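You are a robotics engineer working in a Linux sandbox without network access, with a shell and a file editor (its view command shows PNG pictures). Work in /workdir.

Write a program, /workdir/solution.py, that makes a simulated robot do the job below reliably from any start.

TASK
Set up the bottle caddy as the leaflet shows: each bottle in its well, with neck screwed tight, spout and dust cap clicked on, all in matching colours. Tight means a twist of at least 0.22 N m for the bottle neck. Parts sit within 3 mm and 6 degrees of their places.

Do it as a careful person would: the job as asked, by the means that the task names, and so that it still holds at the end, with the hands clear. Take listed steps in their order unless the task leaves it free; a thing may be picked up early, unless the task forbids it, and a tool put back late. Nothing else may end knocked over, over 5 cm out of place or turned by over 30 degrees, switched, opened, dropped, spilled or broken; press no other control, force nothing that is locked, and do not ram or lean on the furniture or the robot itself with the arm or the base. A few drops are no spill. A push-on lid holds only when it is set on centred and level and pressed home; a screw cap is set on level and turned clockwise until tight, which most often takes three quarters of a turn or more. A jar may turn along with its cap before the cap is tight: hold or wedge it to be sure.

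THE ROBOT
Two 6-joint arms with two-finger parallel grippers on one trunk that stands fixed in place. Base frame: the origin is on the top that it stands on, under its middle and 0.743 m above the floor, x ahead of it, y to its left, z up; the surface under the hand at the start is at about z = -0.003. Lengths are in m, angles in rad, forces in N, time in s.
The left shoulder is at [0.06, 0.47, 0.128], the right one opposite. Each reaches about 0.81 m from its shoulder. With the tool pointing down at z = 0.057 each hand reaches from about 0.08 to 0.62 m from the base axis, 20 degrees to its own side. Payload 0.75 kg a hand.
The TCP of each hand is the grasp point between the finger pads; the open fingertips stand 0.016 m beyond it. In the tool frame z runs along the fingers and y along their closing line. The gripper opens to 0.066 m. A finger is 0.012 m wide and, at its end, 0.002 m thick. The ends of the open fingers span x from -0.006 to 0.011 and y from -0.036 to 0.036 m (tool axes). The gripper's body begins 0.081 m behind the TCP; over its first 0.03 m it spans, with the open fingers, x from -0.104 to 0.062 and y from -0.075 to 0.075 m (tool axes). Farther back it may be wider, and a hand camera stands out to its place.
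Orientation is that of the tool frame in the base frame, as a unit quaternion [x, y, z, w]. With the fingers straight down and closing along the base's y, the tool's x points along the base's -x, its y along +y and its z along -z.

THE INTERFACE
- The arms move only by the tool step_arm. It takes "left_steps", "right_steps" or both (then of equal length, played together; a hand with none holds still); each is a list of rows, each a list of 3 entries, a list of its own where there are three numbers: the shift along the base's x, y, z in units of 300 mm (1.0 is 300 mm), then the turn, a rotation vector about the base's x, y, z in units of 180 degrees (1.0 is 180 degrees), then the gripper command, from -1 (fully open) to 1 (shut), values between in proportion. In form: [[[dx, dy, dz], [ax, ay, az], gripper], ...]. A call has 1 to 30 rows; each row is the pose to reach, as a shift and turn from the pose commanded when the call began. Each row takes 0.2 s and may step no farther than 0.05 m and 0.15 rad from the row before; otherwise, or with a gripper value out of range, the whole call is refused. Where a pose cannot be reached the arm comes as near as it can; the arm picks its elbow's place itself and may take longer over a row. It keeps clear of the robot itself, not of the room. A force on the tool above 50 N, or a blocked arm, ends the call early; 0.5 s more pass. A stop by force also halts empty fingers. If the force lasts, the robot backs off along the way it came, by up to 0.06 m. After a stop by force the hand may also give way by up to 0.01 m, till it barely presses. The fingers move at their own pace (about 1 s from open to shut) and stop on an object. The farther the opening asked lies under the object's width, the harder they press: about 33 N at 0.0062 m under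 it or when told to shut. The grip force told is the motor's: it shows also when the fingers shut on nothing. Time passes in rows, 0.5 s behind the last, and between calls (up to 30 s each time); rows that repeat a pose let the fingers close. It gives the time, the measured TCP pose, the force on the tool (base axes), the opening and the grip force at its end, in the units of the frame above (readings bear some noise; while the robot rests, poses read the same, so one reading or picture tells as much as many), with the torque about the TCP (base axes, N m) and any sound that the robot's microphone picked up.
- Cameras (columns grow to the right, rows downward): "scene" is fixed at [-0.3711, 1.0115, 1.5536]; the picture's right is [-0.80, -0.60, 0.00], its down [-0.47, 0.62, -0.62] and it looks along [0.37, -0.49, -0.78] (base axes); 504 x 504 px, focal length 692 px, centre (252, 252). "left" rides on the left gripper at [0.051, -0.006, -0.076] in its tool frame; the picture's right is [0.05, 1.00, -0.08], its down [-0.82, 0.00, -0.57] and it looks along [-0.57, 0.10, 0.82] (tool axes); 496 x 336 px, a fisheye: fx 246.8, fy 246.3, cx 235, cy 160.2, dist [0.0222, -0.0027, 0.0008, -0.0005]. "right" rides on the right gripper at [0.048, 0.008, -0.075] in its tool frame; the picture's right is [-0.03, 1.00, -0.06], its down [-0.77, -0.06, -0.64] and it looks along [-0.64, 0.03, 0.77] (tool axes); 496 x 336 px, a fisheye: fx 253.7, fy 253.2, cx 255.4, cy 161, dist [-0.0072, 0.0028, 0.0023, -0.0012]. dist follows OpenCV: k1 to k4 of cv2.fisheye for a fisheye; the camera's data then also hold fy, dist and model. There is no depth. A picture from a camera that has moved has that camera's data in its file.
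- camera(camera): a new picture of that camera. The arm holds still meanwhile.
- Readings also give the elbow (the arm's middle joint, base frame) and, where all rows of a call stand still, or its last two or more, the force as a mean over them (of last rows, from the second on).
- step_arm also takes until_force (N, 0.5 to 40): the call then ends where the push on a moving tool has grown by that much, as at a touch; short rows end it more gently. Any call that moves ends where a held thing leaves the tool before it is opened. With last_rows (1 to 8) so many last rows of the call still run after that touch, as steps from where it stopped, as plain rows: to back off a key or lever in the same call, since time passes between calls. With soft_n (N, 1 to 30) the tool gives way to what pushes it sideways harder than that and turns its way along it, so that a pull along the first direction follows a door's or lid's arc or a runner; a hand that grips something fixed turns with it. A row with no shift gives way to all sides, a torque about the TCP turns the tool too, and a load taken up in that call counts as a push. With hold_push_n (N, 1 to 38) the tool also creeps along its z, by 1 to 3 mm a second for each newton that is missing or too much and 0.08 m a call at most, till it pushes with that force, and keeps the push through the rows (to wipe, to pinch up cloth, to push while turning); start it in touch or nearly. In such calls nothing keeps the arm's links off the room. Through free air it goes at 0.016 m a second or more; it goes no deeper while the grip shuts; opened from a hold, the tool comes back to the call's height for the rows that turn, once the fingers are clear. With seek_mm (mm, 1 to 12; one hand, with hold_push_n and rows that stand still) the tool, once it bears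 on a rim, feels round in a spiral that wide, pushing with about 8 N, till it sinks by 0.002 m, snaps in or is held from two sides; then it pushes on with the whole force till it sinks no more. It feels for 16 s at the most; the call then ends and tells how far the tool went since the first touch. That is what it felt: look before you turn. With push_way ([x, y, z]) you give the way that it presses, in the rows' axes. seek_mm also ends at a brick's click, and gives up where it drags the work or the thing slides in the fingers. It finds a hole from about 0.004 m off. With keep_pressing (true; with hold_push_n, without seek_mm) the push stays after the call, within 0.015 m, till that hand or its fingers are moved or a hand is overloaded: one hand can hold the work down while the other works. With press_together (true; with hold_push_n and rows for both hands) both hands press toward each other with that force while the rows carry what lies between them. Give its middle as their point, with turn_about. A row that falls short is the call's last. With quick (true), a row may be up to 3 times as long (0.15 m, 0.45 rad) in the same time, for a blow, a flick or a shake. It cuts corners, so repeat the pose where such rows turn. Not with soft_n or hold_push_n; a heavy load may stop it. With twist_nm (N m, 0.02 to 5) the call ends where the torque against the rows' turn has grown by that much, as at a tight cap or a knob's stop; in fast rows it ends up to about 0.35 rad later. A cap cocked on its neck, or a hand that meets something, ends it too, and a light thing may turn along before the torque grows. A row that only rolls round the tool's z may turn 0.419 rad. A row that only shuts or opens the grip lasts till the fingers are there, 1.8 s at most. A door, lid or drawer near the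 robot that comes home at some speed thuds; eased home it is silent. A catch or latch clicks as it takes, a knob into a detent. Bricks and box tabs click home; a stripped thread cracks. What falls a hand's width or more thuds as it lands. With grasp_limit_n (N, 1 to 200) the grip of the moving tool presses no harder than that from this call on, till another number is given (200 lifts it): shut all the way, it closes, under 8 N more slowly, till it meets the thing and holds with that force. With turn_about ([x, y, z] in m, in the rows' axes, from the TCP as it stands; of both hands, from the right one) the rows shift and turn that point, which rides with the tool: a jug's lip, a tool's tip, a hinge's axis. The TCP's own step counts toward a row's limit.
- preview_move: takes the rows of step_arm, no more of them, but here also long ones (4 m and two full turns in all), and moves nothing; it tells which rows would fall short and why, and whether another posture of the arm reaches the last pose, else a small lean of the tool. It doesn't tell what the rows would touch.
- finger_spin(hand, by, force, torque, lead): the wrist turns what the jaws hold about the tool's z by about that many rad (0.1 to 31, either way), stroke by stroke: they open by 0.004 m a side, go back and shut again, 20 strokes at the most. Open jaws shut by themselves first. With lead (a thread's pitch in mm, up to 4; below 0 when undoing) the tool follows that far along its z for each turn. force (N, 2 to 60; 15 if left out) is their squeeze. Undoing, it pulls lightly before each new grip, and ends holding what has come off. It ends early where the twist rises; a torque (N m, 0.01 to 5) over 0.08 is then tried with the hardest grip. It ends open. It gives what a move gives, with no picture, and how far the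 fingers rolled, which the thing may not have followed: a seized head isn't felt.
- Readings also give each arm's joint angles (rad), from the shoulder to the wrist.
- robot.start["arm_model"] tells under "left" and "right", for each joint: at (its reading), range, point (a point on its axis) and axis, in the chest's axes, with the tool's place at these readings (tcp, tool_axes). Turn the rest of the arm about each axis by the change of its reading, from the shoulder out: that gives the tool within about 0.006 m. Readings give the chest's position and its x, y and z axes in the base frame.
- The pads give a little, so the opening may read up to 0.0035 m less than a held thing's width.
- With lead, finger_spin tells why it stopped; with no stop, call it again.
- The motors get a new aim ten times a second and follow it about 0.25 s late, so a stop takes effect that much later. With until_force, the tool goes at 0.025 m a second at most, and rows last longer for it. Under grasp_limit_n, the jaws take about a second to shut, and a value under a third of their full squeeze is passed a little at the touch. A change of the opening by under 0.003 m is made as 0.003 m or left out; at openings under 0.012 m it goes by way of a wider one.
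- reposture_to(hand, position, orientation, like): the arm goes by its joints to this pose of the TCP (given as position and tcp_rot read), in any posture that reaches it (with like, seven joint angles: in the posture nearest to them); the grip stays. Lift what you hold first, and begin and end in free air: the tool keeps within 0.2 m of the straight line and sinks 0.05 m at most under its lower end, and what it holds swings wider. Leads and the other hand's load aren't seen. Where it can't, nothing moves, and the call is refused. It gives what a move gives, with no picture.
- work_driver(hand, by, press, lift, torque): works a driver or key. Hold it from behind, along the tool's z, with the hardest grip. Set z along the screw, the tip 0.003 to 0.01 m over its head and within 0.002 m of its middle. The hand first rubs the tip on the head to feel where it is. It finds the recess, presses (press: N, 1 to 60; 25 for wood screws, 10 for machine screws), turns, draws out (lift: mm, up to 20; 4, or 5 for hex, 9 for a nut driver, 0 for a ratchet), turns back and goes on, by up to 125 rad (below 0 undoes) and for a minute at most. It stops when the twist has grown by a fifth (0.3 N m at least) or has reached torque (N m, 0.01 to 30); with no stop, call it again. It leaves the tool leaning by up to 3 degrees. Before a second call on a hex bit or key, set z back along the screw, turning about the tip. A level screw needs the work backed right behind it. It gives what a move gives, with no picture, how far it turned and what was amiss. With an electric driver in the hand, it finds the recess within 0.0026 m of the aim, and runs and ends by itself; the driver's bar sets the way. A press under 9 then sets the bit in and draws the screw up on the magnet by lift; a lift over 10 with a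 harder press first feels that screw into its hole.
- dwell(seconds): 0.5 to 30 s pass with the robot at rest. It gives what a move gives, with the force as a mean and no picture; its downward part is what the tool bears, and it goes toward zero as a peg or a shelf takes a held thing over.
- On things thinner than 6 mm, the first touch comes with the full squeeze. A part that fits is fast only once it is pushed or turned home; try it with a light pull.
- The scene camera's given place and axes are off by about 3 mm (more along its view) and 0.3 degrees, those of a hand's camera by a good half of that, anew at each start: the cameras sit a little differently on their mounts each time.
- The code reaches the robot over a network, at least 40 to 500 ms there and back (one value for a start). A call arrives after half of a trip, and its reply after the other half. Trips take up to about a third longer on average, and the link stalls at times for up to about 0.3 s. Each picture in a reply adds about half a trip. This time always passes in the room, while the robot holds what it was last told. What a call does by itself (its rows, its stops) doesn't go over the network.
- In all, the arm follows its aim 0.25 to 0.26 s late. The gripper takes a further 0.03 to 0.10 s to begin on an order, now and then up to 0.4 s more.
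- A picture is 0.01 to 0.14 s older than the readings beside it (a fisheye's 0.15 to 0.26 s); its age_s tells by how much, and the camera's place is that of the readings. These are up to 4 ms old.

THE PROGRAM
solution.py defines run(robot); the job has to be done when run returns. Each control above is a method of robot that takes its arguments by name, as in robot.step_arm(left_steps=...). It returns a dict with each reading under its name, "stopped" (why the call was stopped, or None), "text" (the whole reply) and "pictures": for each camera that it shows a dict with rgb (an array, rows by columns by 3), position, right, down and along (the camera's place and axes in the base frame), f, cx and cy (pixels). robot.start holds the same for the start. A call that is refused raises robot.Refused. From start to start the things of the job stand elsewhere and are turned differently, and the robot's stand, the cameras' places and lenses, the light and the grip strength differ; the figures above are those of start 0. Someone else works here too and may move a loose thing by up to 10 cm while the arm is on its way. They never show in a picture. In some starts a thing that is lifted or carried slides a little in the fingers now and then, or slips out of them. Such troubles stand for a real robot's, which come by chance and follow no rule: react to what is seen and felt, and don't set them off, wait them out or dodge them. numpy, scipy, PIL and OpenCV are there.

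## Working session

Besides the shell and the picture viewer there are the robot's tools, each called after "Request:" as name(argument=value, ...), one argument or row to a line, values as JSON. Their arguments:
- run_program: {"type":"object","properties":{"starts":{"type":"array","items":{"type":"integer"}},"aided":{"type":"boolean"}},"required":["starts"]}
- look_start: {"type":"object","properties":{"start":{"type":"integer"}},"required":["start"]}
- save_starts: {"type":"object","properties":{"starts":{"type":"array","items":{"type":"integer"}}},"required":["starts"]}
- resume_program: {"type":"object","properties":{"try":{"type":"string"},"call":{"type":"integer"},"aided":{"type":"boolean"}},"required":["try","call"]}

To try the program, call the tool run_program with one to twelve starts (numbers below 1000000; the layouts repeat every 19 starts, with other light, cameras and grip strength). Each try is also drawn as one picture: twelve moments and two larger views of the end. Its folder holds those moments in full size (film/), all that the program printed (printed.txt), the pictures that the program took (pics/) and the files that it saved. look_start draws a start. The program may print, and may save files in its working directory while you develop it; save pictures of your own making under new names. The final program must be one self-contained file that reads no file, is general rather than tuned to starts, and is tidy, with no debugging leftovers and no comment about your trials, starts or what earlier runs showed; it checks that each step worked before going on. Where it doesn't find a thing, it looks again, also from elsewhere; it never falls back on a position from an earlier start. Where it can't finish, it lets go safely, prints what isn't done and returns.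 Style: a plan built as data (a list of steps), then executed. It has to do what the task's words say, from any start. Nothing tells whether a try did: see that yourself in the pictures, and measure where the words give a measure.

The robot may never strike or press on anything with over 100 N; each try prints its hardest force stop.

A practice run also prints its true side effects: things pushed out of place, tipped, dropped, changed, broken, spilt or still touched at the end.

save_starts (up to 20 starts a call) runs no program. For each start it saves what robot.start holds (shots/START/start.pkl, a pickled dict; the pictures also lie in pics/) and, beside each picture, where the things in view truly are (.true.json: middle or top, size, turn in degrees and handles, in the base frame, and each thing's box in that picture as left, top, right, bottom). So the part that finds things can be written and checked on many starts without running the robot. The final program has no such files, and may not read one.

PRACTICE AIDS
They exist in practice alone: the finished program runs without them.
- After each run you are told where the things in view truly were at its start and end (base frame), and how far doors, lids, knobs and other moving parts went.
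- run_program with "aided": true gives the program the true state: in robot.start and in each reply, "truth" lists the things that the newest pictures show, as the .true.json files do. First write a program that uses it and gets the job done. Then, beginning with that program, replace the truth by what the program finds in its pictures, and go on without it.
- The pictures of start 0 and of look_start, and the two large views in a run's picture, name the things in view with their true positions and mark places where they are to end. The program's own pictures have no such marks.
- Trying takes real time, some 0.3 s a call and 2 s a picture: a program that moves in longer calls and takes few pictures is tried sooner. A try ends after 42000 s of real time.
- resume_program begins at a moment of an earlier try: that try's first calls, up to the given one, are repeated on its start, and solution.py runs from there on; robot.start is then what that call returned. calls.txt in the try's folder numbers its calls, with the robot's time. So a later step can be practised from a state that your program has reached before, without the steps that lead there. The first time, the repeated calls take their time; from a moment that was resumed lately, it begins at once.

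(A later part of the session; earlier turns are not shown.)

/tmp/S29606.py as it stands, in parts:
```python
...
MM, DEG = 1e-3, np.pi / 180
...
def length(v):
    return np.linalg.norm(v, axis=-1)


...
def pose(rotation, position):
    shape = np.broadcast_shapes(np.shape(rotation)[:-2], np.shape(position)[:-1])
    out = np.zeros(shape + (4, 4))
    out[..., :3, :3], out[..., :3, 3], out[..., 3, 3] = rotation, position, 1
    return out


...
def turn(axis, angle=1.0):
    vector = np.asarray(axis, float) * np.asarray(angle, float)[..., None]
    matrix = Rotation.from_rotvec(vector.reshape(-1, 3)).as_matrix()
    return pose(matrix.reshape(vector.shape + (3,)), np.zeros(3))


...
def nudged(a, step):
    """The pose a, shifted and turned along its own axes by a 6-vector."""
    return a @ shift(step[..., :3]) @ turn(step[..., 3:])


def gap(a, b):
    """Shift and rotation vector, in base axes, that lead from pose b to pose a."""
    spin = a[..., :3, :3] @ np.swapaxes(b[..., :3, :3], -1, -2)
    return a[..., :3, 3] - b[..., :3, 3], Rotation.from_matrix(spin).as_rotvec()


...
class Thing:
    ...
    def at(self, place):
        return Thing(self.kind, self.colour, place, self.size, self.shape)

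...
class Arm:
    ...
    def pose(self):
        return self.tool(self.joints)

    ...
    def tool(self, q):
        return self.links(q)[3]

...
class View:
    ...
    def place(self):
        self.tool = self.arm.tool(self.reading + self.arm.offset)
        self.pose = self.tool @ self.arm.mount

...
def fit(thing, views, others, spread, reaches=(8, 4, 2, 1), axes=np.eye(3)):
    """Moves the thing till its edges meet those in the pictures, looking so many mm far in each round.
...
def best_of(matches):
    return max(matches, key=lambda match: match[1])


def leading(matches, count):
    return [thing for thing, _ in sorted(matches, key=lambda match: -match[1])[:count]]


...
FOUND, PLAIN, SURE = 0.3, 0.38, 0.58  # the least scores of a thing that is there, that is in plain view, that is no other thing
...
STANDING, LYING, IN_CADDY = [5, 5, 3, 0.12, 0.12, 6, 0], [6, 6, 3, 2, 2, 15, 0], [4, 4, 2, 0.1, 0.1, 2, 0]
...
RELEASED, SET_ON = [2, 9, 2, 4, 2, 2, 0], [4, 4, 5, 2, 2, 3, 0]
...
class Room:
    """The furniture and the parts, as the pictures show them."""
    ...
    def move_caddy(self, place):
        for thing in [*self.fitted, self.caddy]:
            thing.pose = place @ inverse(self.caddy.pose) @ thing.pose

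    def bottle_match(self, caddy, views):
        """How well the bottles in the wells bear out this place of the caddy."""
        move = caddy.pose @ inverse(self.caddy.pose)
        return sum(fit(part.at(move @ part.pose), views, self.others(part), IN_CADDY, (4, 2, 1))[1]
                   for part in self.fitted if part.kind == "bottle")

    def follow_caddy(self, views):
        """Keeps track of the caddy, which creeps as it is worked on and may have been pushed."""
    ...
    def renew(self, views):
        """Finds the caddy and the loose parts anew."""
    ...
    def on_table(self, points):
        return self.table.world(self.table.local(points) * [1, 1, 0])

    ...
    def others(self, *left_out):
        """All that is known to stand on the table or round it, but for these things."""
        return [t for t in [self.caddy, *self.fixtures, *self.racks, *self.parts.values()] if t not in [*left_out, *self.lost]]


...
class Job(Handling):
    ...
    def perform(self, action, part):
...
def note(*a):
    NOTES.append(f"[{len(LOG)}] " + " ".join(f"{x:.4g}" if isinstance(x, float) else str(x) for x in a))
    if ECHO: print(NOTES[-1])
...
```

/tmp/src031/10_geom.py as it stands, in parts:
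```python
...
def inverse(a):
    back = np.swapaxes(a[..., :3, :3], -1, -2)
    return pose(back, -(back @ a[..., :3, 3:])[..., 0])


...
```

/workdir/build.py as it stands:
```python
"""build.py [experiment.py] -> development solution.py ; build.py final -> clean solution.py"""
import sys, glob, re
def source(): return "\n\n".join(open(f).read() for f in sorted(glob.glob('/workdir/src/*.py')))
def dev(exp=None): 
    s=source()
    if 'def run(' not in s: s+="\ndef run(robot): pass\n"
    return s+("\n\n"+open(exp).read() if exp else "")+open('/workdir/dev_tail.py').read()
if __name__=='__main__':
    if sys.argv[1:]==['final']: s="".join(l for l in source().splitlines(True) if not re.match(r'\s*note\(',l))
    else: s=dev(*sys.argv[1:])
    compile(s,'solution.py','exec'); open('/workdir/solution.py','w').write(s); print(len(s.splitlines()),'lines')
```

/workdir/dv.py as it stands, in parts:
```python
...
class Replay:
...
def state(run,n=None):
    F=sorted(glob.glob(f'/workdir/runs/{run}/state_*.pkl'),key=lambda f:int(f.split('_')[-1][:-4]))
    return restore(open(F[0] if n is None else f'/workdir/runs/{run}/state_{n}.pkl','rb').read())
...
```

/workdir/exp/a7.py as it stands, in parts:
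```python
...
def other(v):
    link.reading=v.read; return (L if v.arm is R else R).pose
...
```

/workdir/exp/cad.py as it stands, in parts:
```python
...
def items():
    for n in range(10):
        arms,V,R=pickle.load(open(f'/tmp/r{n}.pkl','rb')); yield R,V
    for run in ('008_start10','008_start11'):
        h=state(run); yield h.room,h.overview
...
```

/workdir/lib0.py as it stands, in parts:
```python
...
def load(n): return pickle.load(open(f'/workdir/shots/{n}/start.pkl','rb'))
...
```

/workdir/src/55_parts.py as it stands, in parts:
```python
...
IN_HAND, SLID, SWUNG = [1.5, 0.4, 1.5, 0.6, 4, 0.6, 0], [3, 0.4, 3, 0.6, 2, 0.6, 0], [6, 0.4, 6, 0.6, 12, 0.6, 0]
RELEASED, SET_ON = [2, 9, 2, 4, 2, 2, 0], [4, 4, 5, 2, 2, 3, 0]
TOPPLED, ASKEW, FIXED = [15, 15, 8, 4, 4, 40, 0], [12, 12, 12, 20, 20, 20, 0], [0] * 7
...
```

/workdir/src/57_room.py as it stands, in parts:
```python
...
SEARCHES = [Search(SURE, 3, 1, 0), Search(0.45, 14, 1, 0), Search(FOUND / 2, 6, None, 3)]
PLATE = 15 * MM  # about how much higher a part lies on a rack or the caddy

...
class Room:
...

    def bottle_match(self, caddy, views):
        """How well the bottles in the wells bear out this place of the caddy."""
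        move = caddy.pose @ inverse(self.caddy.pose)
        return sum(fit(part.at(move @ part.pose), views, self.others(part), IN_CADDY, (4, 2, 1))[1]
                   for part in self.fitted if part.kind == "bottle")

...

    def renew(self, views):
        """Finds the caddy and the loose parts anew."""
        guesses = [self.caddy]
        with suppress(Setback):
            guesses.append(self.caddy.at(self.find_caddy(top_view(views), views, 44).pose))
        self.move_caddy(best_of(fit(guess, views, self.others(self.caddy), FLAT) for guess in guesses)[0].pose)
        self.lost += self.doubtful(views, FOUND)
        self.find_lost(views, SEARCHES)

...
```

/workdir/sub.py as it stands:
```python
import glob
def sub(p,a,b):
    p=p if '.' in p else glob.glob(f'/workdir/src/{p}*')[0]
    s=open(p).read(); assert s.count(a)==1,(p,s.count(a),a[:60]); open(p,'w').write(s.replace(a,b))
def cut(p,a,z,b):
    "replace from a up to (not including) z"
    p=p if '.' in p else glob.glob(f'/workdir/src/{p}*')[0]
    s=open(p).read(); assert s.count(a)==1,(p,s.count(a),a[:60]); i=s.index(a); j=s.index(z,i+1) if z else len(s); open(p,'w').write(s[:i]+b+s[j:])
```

```bash
cd /workdir && cat src/70_handling.py; sed -n 60,200p dv.py | cut -c1-260
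```

```text
# ---------------------------------------------------------------- taking and leaving parts

def same_turn(thing, found):
    """The pose found, but a round thing keeps its turn about its axis."""
    return frame(found.axis, thing.pose[:3, 1], found.pose[:3, 3]) if thing.is_round else found.pose


def check_lean(choice):
    """Makes sure that the part has not swung in the fingers since the choice was made."""
    if choice.arm.hold[:3, 2] @ choice.tool[2, :3] < np.cos(15 * DEG):
        raise Setback(f"the {choice.arm.load} has swung in the fingers")


class Handling(Hands):
    """Takes, carries and sets down parts."""

    def refit(self, thing, views, others, spread, reaches=(4, 2, 1), least=FOUND / 2):
        """The thing's pose as these views show it."""
        found, score = fit(thing, views, others, spread, reaches)
        note("    refit", thing, len(views), round(score, 2), ((found.centre - thing.centre) / MM).round(1), (gap(found.pose, thing.pose)[1] / DEG).round(1), snap(found, views[-1], others))
        if score < least:
            raise Setback(f"the {thing} is not where it should be")
        return same_turn(thing, found)

    def close_in(self, part, choice):
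        """Brings the open fingers round the part, correcting the way by pictures."""
        if self.carrier:
            raise Setback(f"a hand still holds the {self.carrier.load}")
        arm, views = choice.arm, []
        arm.opening = FULL_OPENING
        self.come_over(arm, part.pose @ choice.tool @ shift(-Z * 0.06))
        arm.opening = choice.opening
        self.reach(arm, part.pose @ choice.tool @ shift(-Z * 0.06))
        others, spread = self.room.others(part), STANDING if abs(part.axis[2]) > 0.998 else LYING
        loose = part not in self.room.fitted
        least = self.room.demand(part, PLAIN if loose else FOUND / 2)
        for back, reaches in ((0.022, (9, 5, 2, 1)), (0.0, (4, 2, 1))):
            views.append(self.look(arm))
            part.pose = self.refit(part, views, others, spread, reaches, FOUND / 2 if back else least)
            if loose and not back and wrong_way_round(part, views, others, 0.05):
                part.pose = flipped(part).pose
                raise Surprise(f"the {part} lies the other way round")
            arm.settle(shift(Z * 4 * MM) @ part.pose @ choice.tool @ shift(-Z * back))
        part.pose = self.refit(part, [views[-1], self.look(arm)], others, spread)
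        if length(gap(part.pose @ choice.tool, arm.pose)[0][:2]) > 2 * MM:
            arm.settle(shift(Z * 4 * MM) @ part.pose @ choice.tool)
        arm.lower(part.pose @ choice.tool)
        if length(gap(part.pose @ choice.tool, arm.pose)[0] * [1, 1, 0.9]) > 6 * MM:
            raise Setback(f"the fingers did not get round the {part}")

    def take(self, part, choice):
        arm, part.pose = choice.arm, choice.place
        tips = carry(part.pose @ choice.tool, hand_bulk(choice.opening)[:, :3])
        lift = max(0, 3.8 * MM - tips[:, 2].min() + part.bottom)
        choice = choice._replace(tool=shift(lift * part.pose[2, :3]) @ choice.tool)
        self.close_in(part, choice)
        grip, hold = CARRYING[part.kind], inverse(choice.tool)
        widest = (part.height if endwise(hold) else grip.width * MM * part.size) + 3.5 * MM
        arm.grip(0.0, grasp_limit_n=grip.squeeze)
        if arm.width > widest:  # the fingertips may drag on the table
            arm.line(shift(Z * 1.5 * MM) @ arm.tool(arm.meant), 0.15, free=False)
            arm.grip(0.0, grasp_limit_n=grip.squeeze)
        note("    took", part, arm.width / MM, widest / MM - 3.5, arm.read("grasp_force"), lift / MM, arm.read("force"))
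        if not 0.45 * grip.width * MM < arm.width < widest:
            self.let_go(arm, choice.opening, part)
            raise Setback(f"the fingers did not close rightly on the {part}")
        move, spin = gap(inverse(arm.pose) @ part.pose @ choice.tool, np.eye(4))
        arm.hold = shift(move * [1, 0, 1]) @ turn(Y, spin[1]) @ hold  # the pads centre the part and turn it their way
        arm.load, arm.match, arm.span = part, SURE, arm.width
        if part.kind in BASES and self.room.near_seat(part) and self.has_caught(arm, *self.room.base(part)):
            self.let_go(arm, choice.opening, part)
            raise Setback(f"the {part} does not come off its bottle")
        arm.line(shift(Z * 0.05) @ arm.tool(arm.meant))
        self.check_hold(arm)

    def check_hold(self, arm, *others, least=0.0):
        """Measures how the part sits in the hand. Returns the view."""
        part, view = arm.load, self.look(arm)
        if not arm.holds_on:
            raise Setback(f"the {part} is not in the hand")
        if part.kind == "bottle":  # its sides lie flat on the pads
            part.pose = view.tool @ turn(np.cross(arm.hold[:3, :3] @ arm.hold[1, :3].round(), Y)) @ arm.hold
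        found, score = find_held(part, view, others, arm.match)
        note("    hold", part, round(score, 2), ((found.centre - part.centre) @ view.tool[:3, :3] / MM).round(1), (gap(found.pose, part.pose)[1] @ view.tool[:3, :3] / DEG).round(1), snap(found, view, others))
        if score < least:
            raise Setback(f"the {part} cannot be made out in the hand")
        if score > FOUND / 2:
            part.pose, arm.match = same_turn(part, found), max(score, 0.9 * arm.match)
        view.hold = arm.hold = inverse(view.tool) @ part.pose
        return view

    def let_go(self, arm, opening, part=None):
        """Opens the fingers and draws them back; first sideways, off the part, as long as that goes along with one of them."""
        if arm.load:
            arm.load.pose, arm.load = arm.pose @ arm.hold, None
        drags = shift(np.outer([0, -0.5, 0.5], arm.pose[:3, 1] * (opening - arm.width)))
        arm.grip(opening)
        tool, others = arm.tool(arm.meant), self.room.others(part)
        for _ in range(4 if part else 0):
            view = self.look(arm)
            part, score = best_of(fit(part.at(guess), [view], others, RELEASED, (7, 4, 2, 1), tool[:3, :3]) for guess in drags @ part.pose)
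            aside = carry(inverse(arm.pose), part.centre)[1]
            note("    released", score, aside / MM, arm.read("force"))
            if score < FOUND or abs(aside) < 4.2 * MM or arm.support > BRUSH:
                break
            tool = shift(Z * MM) @ tool @ shift(Y * np.clip(0.75 * aside, -5 * MM, 5 * MM))
            arm.line(tool, 0.2, free=False)
        arm.line(tool @ shift(-Z * 0.04))

    def put_down(self, choice):
        arm, part = choice.arm, choice.arm.load
        place = choice.place @ choice.tool @ arm.hold
        self.come_over(arm, shift(Z * 0.03) @ place @ inverse(arm.hold))
        self.reach(arm, shift(Z * 0.03) @ place @ inverse(arm.hold))
        self.check_hold(arm)
        check_lean(choice)
        arm.line(shift(Z * 0.014) @ place @ inverse(arm.hold))
        arm.lower(shift(-Z * 0.003) @ place @ inverse(arm.hold))
        self.let_go(arm, choice.opening, part)
        part.pose = self.refit(part, [self.look(arm)], self.room.others(part), LYING, (6, 3, 1))

    def fetch(self, part):
        """Gets the part into a hand that can take it to its seat. Returns how."""
        for _ in range(4):
            transfer = Transfer(self.room, self.arms, part)
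            if all(arm.load is not part for arm in self.arms):
                self.take(part, transfer.taking())
            choice = (transfer.setting_down if self.carrier.has_slipped else transfer.leaving)(self.carrier)
            if np.allclose(choice.place, self.room.seat(part)):
                return choice
            self.put_down(choice)
        raise Setback(f"no hand got the {part} in a fitting grip")

    def has_caught(self, arm, base, others):
        """Lifts the part a little. If the bottle comes along, as when the thread has caught, both are lowered again."""
        tool = arm.pose
        arm.line(shift(Z * 0.009) @ tool, 0.2, free=False)
        view = self.look(arm)
        guesses = [base, base.at(view.tool @ inverse(tool) @ base.pose)]
        found, _ = best_of(fit(guess, [view], others, IN_CADDY, (6, 3, 1)) for guess in guesses)
        note("    caught?", _, ((found.centre - base.centre) / MM).round(1), ((view.tool - tool)[:3, 3] / MM).round(1), snap(found, view, others), truly(self, arm.load))
        caught = (found.centre - base.centre)[2] > (view.tool - tool)[2, 3] / 2
        if caught:
            arm.lower(tool)
        return caught

    def enter(self, choice, place, aside):
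        """Lines the held part up over what takes it, and lowers it. Returns whether it is seen to go in."""
        arm, part = choice.arm, choice.arm.load
        base, others = self.room.base(part)
        offset, depth, loose = inverse(base.pose) @ place, SEATS[part.kind].depth * MM * part.size, SEATS[part.kind].loose * MM
        for height, reaches in ((0.016, (9, 5, 2, 1)), (0.008, (4, 2, 1)), (0.004, (3, 1.5, 1))):
            view = self.check_hold(arm, base, least=(height < 0.005) * self.room.demand(part, 0.25))
            least = self.room.demand(part, FOUND if height > 0.01 and part.kind in BASES else FOUND / 2)
            base.pose = self.refit(base, [view], others, IN_CADDY, reaches, least)
            check_lean(choice)
            seat = shift(aside) @ base.pose @ offset
            arm.settle(shift(Z * (depth + height)) @ seat @ inverse(arm.hold), arm.hold[:3, 3])
        hold = arm.hold
        self.link.clicked.discard(part)
        for height in np.linspace(depth, loose - 3 * MM, 2 + int(depth / 0.014))[1:]:
            arm.lower(shift(Z * height) @ seat @ inverse(hold), depth - height - 2.5 * MM)
            if self.link.snapped:
                break
            self.check_hold(arm, base)
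            miss, rest = gap(part.pose, seat)[0], max(height, loose)
            note("    in", height / MM, (miss / MM).round(1), np.arccos(part.axis[2].clip(-1, 1)) / DEG, truly(self, part))
            sunk = height - 5 * MM < miss[2] < rest + min(0.62 * (depth - rest), SEATS[part.kind].short * MM)
            if not sunk or length(miss[:2]) > SEATS[part.kind].play * MM:
                if part.kind == "neck" and self.has_caught(arm, base, others):
                    break
                arm.line(shift(Z * (depth + 0.025)) @ seat @ inverse(hold))
                return False
        return True
    def camera(s,camera): return {'pictures':s.start['pictures']}
def cached(run,n=32):
    f=f'/tmp/c_{run}.pkl'
    if not os.path.exists(f):
        S.ECHO=False; pickle.dump(allviews(run,n),open(f,'wb')); S.ECHO=True
    return pickle.load(open(f,'rb'))
def truths(V):
    out=[]
    for v in V:
        for t in (v.truth or []):
            if not any(o['name']==t['name'] and length(np.subtract(o['centre'],t['centre']))<.01 for o in out): out.append(t)
    return out
def draw(v,things,others=(),s=1,im=None):
    im=cv2.resize((255*(v.rgb/255)**.8).astype('u1'),None,fx=s,fy=s,interpolation=cv2.INTER_CUBIC) if im is None else im
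    for t in things:
        e=outline(t,v,[o for o in others if o is not t])
        for p,c in zip(e.pixels,e.coloured): cv2.circle(im,tuple(((p+.5)*s).astype(int).tolist()),int(s>2),(0,0,255) if c else (255,0,255),-1)
    return im
def zoom(v,t,others=(),n=240,more=()):
    r=t.reach*1.25*v.focal[0]/length(t.centre-v.eye); s=n/2/r; im=draw(v,[t,*more],others,s); c=((v.project(t.centre)+.5)*s); return cv2.getRectSubPix(im,(n,n),tuple(c.round()+.5))
def topdraw(pic,things):
    im=pic.clip(0,255).astype('u1').copy()
    for t in things:
        for p in t.world(t.shape.rings[:,:3]): cv2.circle(im,tuple(((p-GRID[0,0])[:2]/CELL).round().astype(int).tolist()),0,(0,0,255))
    return im.transpose(1,0,2)[::-1,::-1]
def state(run,n=None):
    F=sorted(glob.glob(f'/workdir/runs/{run}/state_*.pkl'),key=lambda f:int(f.split('_')[-1][:-4]))
    return restore(open(F[0] if n is None else f'/workdir/runs/{run}/state_{n}.pkl','rb').read())
def viewsof(run,h,lo=0,hi=10**9):
    start,L=readlog(run); F=picfiles(run,L); V={}; h.link.reading=start
    for i,(n,k,o,t) in enumerate(L):
        if isinstance(o,str): continue
        if 'left_position' in o: h.link.reading=o
        if n=='camera' and k['camera']!='scene' and i+1 in F and lo<=i+1<=hi:
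            a=h.arms[k['camera']=='right']; v=View(a,{**o['pictures'][a.side],'rgb':rd(F[i+1])}); v.read=h.link.reading; v.truth=o.get('truth'); v.qr=a.read_joints(); V[i+1]=v
    return V
def snaps(run,ids,n=5):
    s=pickle.load(open(f'/workdir/runs/{run}/snaps.pkl','rb')); return [cv2.imdecode(s[i],1) for i in ids if i<len(s)]
def pics(run,ids,s=.6):
    start,L=readlog(run); F=picfiles(run,L); out=[]
    for i in ids:
        if i in F:
            im=cv2.resize((255*(rd(F[i])/255)**.8).astype('u1'),None,fx=s,fy=s,interpolation=cv2.INTER_AREA); cv2.putText(im,f"{i} {L[i-1][1]['camera'][0]}",(2,14),0,.5,(0,255,255)); out.append(im)
    return out
def crop(run,ids,r=80,s=1.3):
    st,L=readlog(run); F=picfiles(run,L); out=[]
    for i in ids:
        if i in F:
            im=cv2.resize(rd(F[i])[160-r:160+r,245-r:245+r],None,fx=s,fy=s,interpolation=cv2.INTER_CUBIC); cv2.putText(im,str(i),(2,14),0,.5,(0,255,255)); out.append(im)
    return out
def surveyed(run):
    "first 32 views of a run, calibrated"
    f=f'/tmp/s_{run}.pkl'
    if not os.path.exists(f):
        start,L=readlog(run); F=picfiles(run,L); link=Link(types.SimpleNamespace(start=start)); arms=[Arm(link,'left'),Arm(link,'right')]; V=[]
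        for i,(n,k,o,t) in enumerate(L):
            if isinstance(o,str): continue
            if 'left_position' in o: link.reading=o
            if n=='camera' and i+1 in F:
                a=arms[k['camera']=='right']; v=View(a,{**o['pictures'][a.side],'rgb':rd(F[i+1])}); v.i=i+1; v.truth=o.get('truth'); V.append(v)
                if len(V)==32: break
        e=S.ECHO; S.ECHO=False; P=CALIBRATE(arms,V); S.ECHO=e; link.robot=None; pickle.dump((arms,V,P),open(f,'wb'))
    return pickle.load(open(f,'rb'))
CALIBRATE=calibrate
```

```bash
cd /workdir; cat dev_tail.py | cut -c1-240; cat exp/tr.py | cut -c1-200; grep -l Replay exp/*; cat src/30_view.py
```

```text
# ---- development only
import pickle, time, traceback
np.set_printoptions(precision=4, suppress=True, linewidth=200)
LOG, NOTES = [], []
def note(*a):
    NOTES.append(f"[{len(LOG)}] " + " ".join(f"{x:.4g}" if isinstance(x, float) else str(x) for x in a))
    if ECHO: print(NOTES[-1])
ECHO = DRY = False
SNAPS = []
def snap(t, v, others, n=256):
    r = min(t.reach * 1.3 * v.focal[0] / length(t.centre - v.eye), 168); s = n / 2 / r; c = v.project(t.centre)
    if r == 168: c = np.array([np.clip(c[0], 168, 328), 168]) if t.kind != "caddy" else np.array([250, 168])
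    im = cv2.warpAffine((255 * (v.rgb / 255) ** .8).astype("u1"), np.array([[s, 0, n / 2 - s * c[0]], [0, s, n / 2 - s * c[1]]]), (n, n), flags=cv2.INTER_CUBIC)
    e = outline(t, v, others)
    for p, k in zip(e.pixels, e.coloured): cv2.circle(im, tuple((((p - c) * s + n / 2) * 8).round().astype(int).tolist()), 5, (0, 0, 255) if k else (255, 0, 255), -1, cv2.LINE_AA, 3)
    cv2.putText(im, f"{len(SNAPS)} [{len(LOG)}] {t.kind}", (2, 12), 0, .42, (0, 255, 255)); SNAPS.append(cv2.imencode(".jpg", im, [1, 92])[1]); return f"#{len(SNAPS) - 1}"
def checkpoint(h):
    if DRY: return
    robot, h.link.robot = h.link.robot, None
    class P(pickle.Pickler):
        def persistent_id(s, o):
            if isinstance(o, type) and globals().get(o.__name__) is o and o.__module__ == Link.__module__: return o.__name__
            if isinstance(o, np.ndarray) and o.dtype == np.uint8 and o.ndim == 3: return cv2.imencode(".jpg", o, [1, 95])[1].tobytes()
            if isinstance(o, Shape): return next((("shape", k) for k, v in SHAPES.items() if v is o), None)
    with open(f"state_{len(LOG)}.pkl", "wb") as f: P(f).dump(h)
    h.link.robot = robot; h.overview = None; return f"checkpoint {len(LOG)}"
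def restore(data, robot=None):
    import io
    class U(pickle.Unpickler):
        def persistent_load(s, p): return globals()[p] if isinstance(p, str) else SHAPES[p[1]] if isinstance(p, tuple) else cv2.imdecode(np.frombuffer(p, "u1"), 1)
    h = U(io.BytesIO(data)).load()
    if not hasattr(h.room, "guards"):
        h.room.guards = [fixture("guard", ARM_GUARD, shift(a.shoulder * [1, 1, 0])) for a in h.arms]; h.room.blanks = []
    if not hasattr(h.link, "clicked"):
        h.link.clicked, h.link.workpiece, h.room.setbacks, h.room.misses = set(getattr(h.room, "fastened", [])), None, Counter(), Counter()
    if isinstance(h.room.blanks, list): h.room.blanks = {k: [] for k in PARTS}
    for a in h.arms: a.span = getattr(a, "span", 0.0)
    if robot: h.link.robot = robot; h.link.reading = robot.start if "left_position" in robot.start else h.link.reading
    return h
def truly(h, part):
    if "truth" not in h.link.reading: return ""
    c = (part.at(h.busy.pose @ h.busy.hold) if h.busy.load is part else part).centre; h.look(h.busy)
    return [(t["name"].split()[-1], (np.array(t["centre"]) * 1e3).round().astype(int).tolist(), t["tilt"]) for t in h.link.reading["truth"] if length(np.array(t["centre"])[:2] - c[:2]) < 0.03], (c / MM).round(1)
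def extra(o):
    return [l for l in o["text"].split("\n") if not l.startswith(("left_", "right_", "chest", "clock", "taken")) and "allow a turn" not in l]
class Recorder:
    def __init__(s, robot):
        s.robot, s.start, s.Refused = robot, robot.start, robot.Refused
    def __getattr__(s, name):
        def call(**kw):
            try: o = getattr(s.robot, name)(**kw)
            except s.Refused as e:
                LOG.append((name, kw, str(e), time.time())); raise
            LOG.append((name, kw, {**o, "pictures": {c: {k: v for k, v in p.items() if k != "rgb"} for c, p in o["pictures"].items()}}, time.time()))
            e = [l for l in extra(o) if "so far" not in l]
            if e: note("   robot:", name, e)
            return o
        return call
_run = globals().get("experiment") or run
def run(robot):
    t = time.time(); c = time.process_time()
    try: _run(Recorder(robot))
    except Exception:
        note(traceback.format_exc()); print(traceback.format_exc()[-600:])
    finally:
        note("real", time.time() - t, "cpu", time.process_time() - c)
        pickle.dump((robot.start, LOG), open("log.pkl", "wb")); pickle.dump(SNAPS, open("snaps.pkl", "wb")); open("notes.txt", "w").write("\n".join(NOTES) + "\n")
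from dv import *
run,lo,hi=sys.argv[1],int(sys.argv[2]),int(sys.argv[3])
st,L=readlog(run); p=np.zeros(3)
for k in range(lo,hi+1):
    n,kw,o,_=L[k-1]
    if isinstance(o,str): print(k,n,o); continue
    side=next((s for s in('left','right') if s+'_steps' in kw or kw.get('camera')==s or kw.get('hand')==s))
    if side+'_position' in o: p=np.array(o[side+'_position'])
    line=f"{k} {n[:6]} {side[0]} "
    if side+'_position' in o: line+=f"{(p*1e3).round(1)} w{o[side+'_gripper_width']*1e3:.1f} F{o[side+'_force']} "
    if 'truth' in o and n=='camera': line+=str([(t['name'].split()[-1],(np.array(t['centre'])*1e3).round(1).tolist(),t['tilt']) for t in o['truth'] if length(np.array(t['centre'])[:2]-p[:2])<0.045])
    print(line)
exp/epi.py
exp/mem.py
# ---------------------------------------------------------------- pictures

def wedge(*levels):
    """The planes round some rectangles, each given as z, least and most x, least and most y in mm."""
    corners = [[x, y, z] for z, *sides in levels for x in sides[:2] for y in sides[2:]]
    return np.resize(np.unique(ConvexHull(np.multiply(corners, MM)).equations.round(6), axis=0), (12, 4))


FINGER = np.array([wedge((16, -2, 9, 0, 2), (-30, -20, 21, 3, 21), (-62, -32, 32, 5, 33)),
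                   wedge((-46, -24, 27, 20, 52), (-85, -24, 27, 5, 52)),
                   wedge((-77, -45, 20, -40, 80), (-105, -120, 20, -40, 80))])


def camera_pose(picture):
    axes = np.column_stack([picture["right"], picture["down"], picture["along"]])
    return pose(Rotation.from_matrix(axes).as_matrix(), picture["position"])


class View:
    """A hand camera's picture, with the arm's state when it was taken."""

    def __init__(self, arm, picture):
        self.arm, self.rgb, self.width = arm, picture["rgb"], arm.width
        self.focal = np.array([picture["f"], picture["fy"]])
        self.centre = np.array([picture["cx"], picture["cy"]]) - 0.5
        self.lens = np.append(np.array(picture["dist"])[::-1], 1)
        self.reading = arm.joints_for(shift(arm.footing) @ camera_pose(picture) @ inverse(arm.told_mount))
        self.patches, self.load, self.hold = {}, arm.load, arm.hold
        self.place()

    def place(self):
        self.tool = self.arm.tool(self.reading + self.arm.offset)
        self.pose = self.tool @ self.arm.mount

    @property
    def eye(self):
        return self.pose[:3, 3]

    def pixels(self, local):
        """Where points given in the camera's frame show."""
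        radius = length(local[..., :2]) + 1e-12
        angle = np.arctan2(radius, local[..., 2])
        bent = angle * np.polyval(self.lens, np.minimum(angle, 1.3) ** 2)
        return local[..., :2] * (bent / radius)[..., None] * self.focal + self.centre

    def project(self, points):
        return self.pixels((points - self.eye) @ self.pose[:3, :3])

    def bearings(self, pixels):
        """Unit rays through pixels, in the camera's frame."""
        flat = (pixels - self.centre) / self.focal
        angle = bent = length(flat) + 1e-12
        for _ in range(4):
            angle = bent / np.polyval(self.lens, np.minimum(angle, 1.3) ** 2)
        return np.concatenate([flat * (np.sin(angle) / bent)[..., None], np.cos(angle)[..., None]], -1)

    def rays(self, pixels):
        return self.bearings(pixels) @ self.pose[:3, :3].T

    def in_field(self, pixels, margin=2):
        inside = ((pixels > margin) & (pixels < np.array(self.rgb.shape[1::-1]) - 1 - margin)).all(-1)
        return inside & (length((pixels - self.centre) / self.focal) < 1.04)

    def to_fingers(self, rays, grown=0.5 * MM):
        """How far each ray runs till it meets the camera's own gripper."""
        eye, rays = self.arm.mount[:3, 3], rays @ self.tool[:3, :3]
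        return np.min([entry(FINGER, eye * mirror - Y * self.width / 2, rays * mirror, grown).min(0)
                       for mirror in ([1, 1, 1], [1, -1, 1])], 0)

    def sees(self, points, things=(), grown=1.5 * MM):
        """Which points are in the picture, with neither the fingers nor these things in front of them."""
        rays, distance = unit(points - self.eye), length(points - self.eye)
        seen = self.in_field(self.project(points))
        seen[seen] = self.to_fingers(rays[seen]) > distance[seen]
        for thing in things:
            thing = thing.at(self.tool @ self.hold) if thing is self.load else thing
            near = seen & (length(np.cross(rays, thing.centre - self.eye)) < thing.reach)
            if near.any():
                seen[near] = thing.entry(self.eye, rays[near], grown).min(0) > distance[near]
        return seen

    def clear_mask(self):
        rows, columns = np.indices(self.rgb.shape[:2])[:, 2::4, 2::4]
        pixels = np.column_stack([columns.ravel(), rows.ravel()])
        clear = self.in_field(pixels, 0) & np.isinf(self.to_fingers(self.rays(pixels), 2 * MM))
        return np.kron(clear.reshape(rows.shape), np.ones((4, 4), np.uint8))

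    def colours(self, pixels):
        """The white-balanced colours at any pixels, whole or not."""
        flat = np.resize(pixels.astype(np.float32), (pixels.size // 2048 + 1, 1024, 2))
        found = cv2.remap(self.rgb, flat, None, cv2.INTER_LINEAR, borderMode=cv2.BORDER_REPLICATE)
        return found.reshape(-1, 3)[:pixels.size // 2].reshape(pixels.shape[:-1] + (3,)) * self.arm.balance
```

```bash
cd /workdir && tail -qn1 runs/043_*/notes.txt | cut -c1-60; cat > exp/grab.py <<'E'
"replays runs from their checkpoints and keeps what follow_caddy was given"
from dv import *
import re,copy
S.ECHO=False; S.DRY=True
S.snap=lambda *a,**k:''
orig=Room.follow_caddy
for run in sys.argv[1:]:
    cases=[]
    def spy(self,views):
        blob=pickle.dumps((self,views)) if False else None
        link=views[0].arm.link; robot,link.robot=link.robot,None; rd_=link.reading; link.reading={k:v for k,v in rd_.items() if k!='pictures'}
        blob=pickle.dumps((self,views)); link.robot=robot; link.reading=rd_
        orig(self,views); cases.append((robot.i,blob,self.caddy.pose.copy()))
    Room.follow_caddy=spy
    R=Replay(run)
    for line in open(f'/workdir/runs/{run}/notes.txt'):
        m=re.match(r'\[(\d+)\] STEP (\w+) (\w+) (\w+) checkpoint',line)
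        if not m: continue
        h=state(run,int(m[1])); R.i=int(m[1]); h.link.robot=R; h.overview=None
        try: h.perform(m[2],h.room.parts[m[4],m[3]])
        except (Done,Setback): pass
    pickle.dump(cases,open(f'/tmp/fc_{run}.pkl','wb')); print(run,len(cases),flush=True)
E
(./py exp/grab.py 043_start127 043_start136 > /tmp/g1.txt 2>&1 & ./py exp/grab.py 043_start129 043_start133 > /tmp/g2.txt 2>&1; wait); cat /tmp/g1.txt /tmp/g2.txt | grep -v DIVERGED; ls -la /tmp/fc_*
```

```text
[1744] real 3770 cpu 241.9
[1541] real 3463 cpu 174.9
[1588] real 3484 cpu 235.7
[1343] real 3040 cpu 158.4
[1453] real 3136 cpu 194.1
[1402] real 3024 cpu 146.8
[1364] real 3077 cpu 176
[1462] real 2999 cpu 155.1
[1578] real 3264 cpu 235.1
[1670] real 3249 cpu 179.4
043_start127 54
043_start136 51
043_start129 50
043_start133 46
-rw-r--r-- 1 agent agent 77541592 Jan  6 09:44 /tmp/fc_043_start127.pkl
-rw-r--r-- 1 agent agent 71789602 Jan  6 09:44 /tmp/fc_043_start129.pkl
-rw-r--r-- 1 agent agent 66063711 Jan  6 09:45 /tmp/fc_043_start133.pkl
-rw-r--r-- 1 agent agent 73193972 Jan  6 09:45 /tmp/fc_043_start136.pkl
```

```bash
cd /workdir && cat > exp/fc.py <<'E'
from dv import *
S.ECHO=False
rng=np.random.default_rng(0)
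for run in sys.argv[1:]:
    C=pickle.load(open(f'/tmp/fc_{run}.pkl','rb')); bad0=[]; ok=Counter(); tot=Counter(); t0=0
    for i,blob,ref in C:
        if run.endswith('127') and 650<i<735: ref=next(r for k,_,r in C if k>741)
        for trial in range(2):
            room,views=pickle.loads(blob); nb=sum(p.kind=='bottle' for p in room.fitted)
            if trial: room.move_caddy(nudged(ref,np.array([rng.normal()*.004,rng.choice([-1,1])*rng.uniform(.009,.022),0,0,0,rng.normal()*.03])))
            t=time.process_time(); room.follow_caddy(views); t0+=(time.process_time()-t)*(trial==0)
            p=inverse(ref)@np.append(room.on_table(views[0].tool[:3,3]),1); e=length((room.caddy.pose-ref)@p)/MM
            if trial==0 and e>3: bad0.append((i,round(e)))
            if trial: ok[nb>0]+=e<4; tot[nb>0]+=1
    print(run,'as run: off',bad0,f'{t0:.0f}s','pushed: recovered',dict(ok),'of',dict(tot),flush=True)
E
(./py exp/fc.py 043_start127 043_start136 > /tmp/g1.txt 2>&1 & ./py exp/fc.py 043_start129 043_start133 > /tmp/g2.txt 2>&1; wait); cat /tmp/g1.txt /tmp/g2.txt
cat > /tmp/a.py <<'E'
from dv import *
S.ECHO=False
for run in ('043_start127','043_start129','043_start136'):
    o=[]
    for i,blob,ref in pickle.load(open(f'/tmp/fc_{run}.pkl','rb')):
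        room,views=pickle.loads(blob); f,s=fit(room.caddy,views,room.others(room.caddy),[4,4,0,0,0,2,0],(9,5,2,1))
        o.append(f"{i}:{s:.2f}/{room.bottle_match(f,views):.1f}".replace('0.','.'))
    print(run,' '.join(o))
E
./py /tmp/a.py
```

```text
043_start127 as run: off [(658, 13), (704, 12), (729, 12)] 23s pushed: recovered {False: np.int64(1), True: np.int64(17)} of {False: 2, True: 52}
043_start136 as run: off [] 10s pushed: recovered {False: np.int64(1), True: np.int64(23)} of {False: 2, True: 49}
043_start129 as run: off [] 12s pushed: recovered {False: np.int64(1), True: np.int64(18)} of {False: 2, True: 48}
043_start133 as run: off [] 6s pushed: recovered {False: np.int64(2), True: np.int64(25)} of {False: 2, True: 44}
043_start127 165:.68/.0 327:.52/.0 342:.53/.0 374:.54/.0 396:.31/.0 428:.37/.0 445:.00/.0 521:.44/.0 554:.36/.8 574:.35/1.0 603:.36/1.1 606:.41/.4 639:.60/1.3 658:.24/.3 704:.38/1.0 729:.41/1.0 755:.46/2.8 778:.38/2.8 780:.53/2.2 822:.38/2.0 844:.29/.8 870:.37/.9 872:.46/1.2 914:.42/1.4 986:.52/1.7 1007:.52/1.7 1011:.57/2.7 1055:.54/2.9 1107:.42/.9 1133:.43/.6 1138:.64/2.6 1193:.37/.3 1213:.39/1.7 1217:.55/1.1 1263:.46/.7 1282:.62/2.1 1284:.61/2.9 1328:.44/1.0 1347:.52/2.2 1350:.55/2.5 1399:.50/1.1 1425:.51/2.6 1427:.47/1.2 1468:.29/.5 1502:.37/1.3 1505:.53/.9 1560:.42/.7 1586:.35/.8 1590:.61/2.2 1637:.41/.3 1669:.31/.6 1674:.48/1.7 1725:.57/1.5 1743:.49/.8
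043_start129 173:.73/.0 249:.65/.0 265:.70/.0 293:.50/.6 318:.60/.5 347:.51/.7 363:.53/.0 399:.29/1.2 416:.18/.2 442:.19/.3 445:.47/1.1 485:.52/2.3 504:.43/1.0 530:.47/1.5 533:.64/3.1 579:.59/3.1 601:.50/1.0 632:.54/1.1 634:.55/1.8 674:.62/2.2 693:.55/1.3 721:.55/1.6 724:.56/1.7 763:.55/3.2 787:.46/.6 812:.33/.6 816:.69/2.8 858:.42/.3 881:.49/1.3 883:.63/3.2 940:.52/.7 966:.47/1.2 969:.66/1.1 1043:.36/.2 1068:.57/1.9 1071:.66/2.0 1150:.40/.2 1185:.34/.8 1188:.73/3.0 1276:.34/.4 1303:.50/1.1 1306:.62/1.9 1360:.41/1.1 1395:.36/1.5 1399:.63/2.1 1451:.48/.5 1479:.31/.7 1483:.65/1.3 1563:.55/1.2 1587:.51/.8
043_start136 90:.00/.0 177:.51/.0 198:.46/.0 223:.61/.0 244:.45/.0 276:.49/1.1 297:.00/.0 349:.50/.0 386:.55/1.2 405:.32/.7 427:.38/1.1 430:.44/.5 475:.42/2.3 495:.52/.8 523:.52/1.0 526:.51/1.9 574:.67/2.8 595:.49/.6 617:.59/1.8 619:.68/3.1 664:.55/2.0 685:.45/.8 712:.53/1.3 714:.49/1.4 760:.52/1.4 814:.57/1.8 843:.55/1.4 847:.68/2.7 934:.57/1.3 1005:.59/2.1 1008:.65/2.1 1058:.49/.6 1084:.44/1.9 1086:.63/1.1 1162:.47/.3 1190:.60/2.0 1195:.60/2.9 1240:.56/1.1 1272:.53/2.8 1274:.55/1.6 1321:.48/.6 1355:.41/1.4 1357:.43/1.8 1452:.43/.2 1484:.64/2.6 1486:.64/1.7 1531:.54/.4 1560:.59/.8 1564:.67/1.0 1651:.55/.0 1669:.45/.8
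```

```bash
cd /workdir && cp -r src /tmp/src_043 && cat > /tmp/e.py <<'E'
from sub import *
cut('57','    def bottle_match(','    def renew(','''    def match_caddy(self, guess, views, reaches):
        """The caddy as the views show it near this guess, and its score plus those of the bottles in its wells."""
        found, score = fit(guess, views, self.others(self.caddy), CREPT, reaches)
        found = found if score > FOUND else guess
        move = found.pose @ inverse(self.caddy.pose)
        return found, score + sum(fit(part.at(move @ part.pose), views, self.others(part), IN_CADDY, (4, 2, 1))[1]
                                  for part in self.fitted if part.kind == "bottle")

    def follow_caddy(self, views):
        """Keeps track of the caddy, which creeps as it is worked on and may have been pushed."""
        found, score = self.match_caddy(self.caddy, views, (9, 5, 2, 1))
        bottles = sum(part.kind == "bottle" for part in self.fitted)
        if score < 0.45 + 0.35 * bottles:
            rough = [fit(self.caddy.at(place), views, self.others(self.caddy), CREPT, (9, 5)) for place in nudged(self.caddy.pose, PUSHES)]
            guesses = []
            for guess in leading(rough, len(rough)):
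                guesses += [guess] * all(length(guess.centre - other.centre) > 5 * MM for other in guesses)
            pushed = best_of(self.match_caddy(guess, views, (5, 3, 2, 1)) for guess in guesses[:6])
            note("    pushed?", score, pushed[1], ((pushed[0].centre - found.centre) / MM).round(1))
            if pushed[1] > max(score + 0.12 + 0.06 * bottles, PLAIN + 0.14 * bottles):
                found, score = pushed
        note("    caddy", round(score, 2), ((found.centre - self.caddy.centre) / MM).round(1), gap(found.pose, turn(Z, -np.pi / 2))[1][2] / DEG)
        self.move_caddy(found.pose)

''')
sub('57','''PLATE = 15 * MM''','''# Where the caddy is looked for if it does not show well at its place.
PUSHES = np.array(list(itertools.product([-0.012, 0, 0.012], [-0.024, -0.012, 0, 0.012, 0.024], [0], [0], [0], [-0.09, 0, 0.09])))
PLATE = 15 * MM''')
sub('55','RELEASED, SET_ON = [2, 9, 2, 4, 2, 2, 0], [4, 4, 5, 2, 2, 3, 0]','RELEASED, SET_ON, CREPT = [2, 9, 2, 4, 2, 2, 0], [4, 4, 5, 2, 2, 3, 0], [4, 4, 0, 0, 0, 2, 0]')
E
PYTHONPATH=. python3 /tmp/e.py; cat > fc.sh <<'E'
(./py exp/fc.py 043_start127 043_start136 > /tmp/g1.txt 2>&1 & ./py exp/fc.py 043_start129 043_start133 > /tmp/g2.txt 2>&1; wait); cat /tmp/g1.txt /tmp/g2.txt | sed 's/np.int64//g'
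E
sh fc.sh
```

```text
043_start127 as run: off [(342, 12)] 35s pushed: recovered {False: (1), True: (25)} of {False: 2, True: 52}
043_start136 as run: off [] 26s pushed: recovered {False: (1), True: (27)} of {False: 2, True: 49}
043_start129 as run: off [(442, 5)] 29s pushed: recovered {False: (1), True: (22)} of {False: 2, True: 48}
043_start133 as run: off [] 21s pushed: recovered {False: (2), True: (36)} of {False: 2, True: 44}
```

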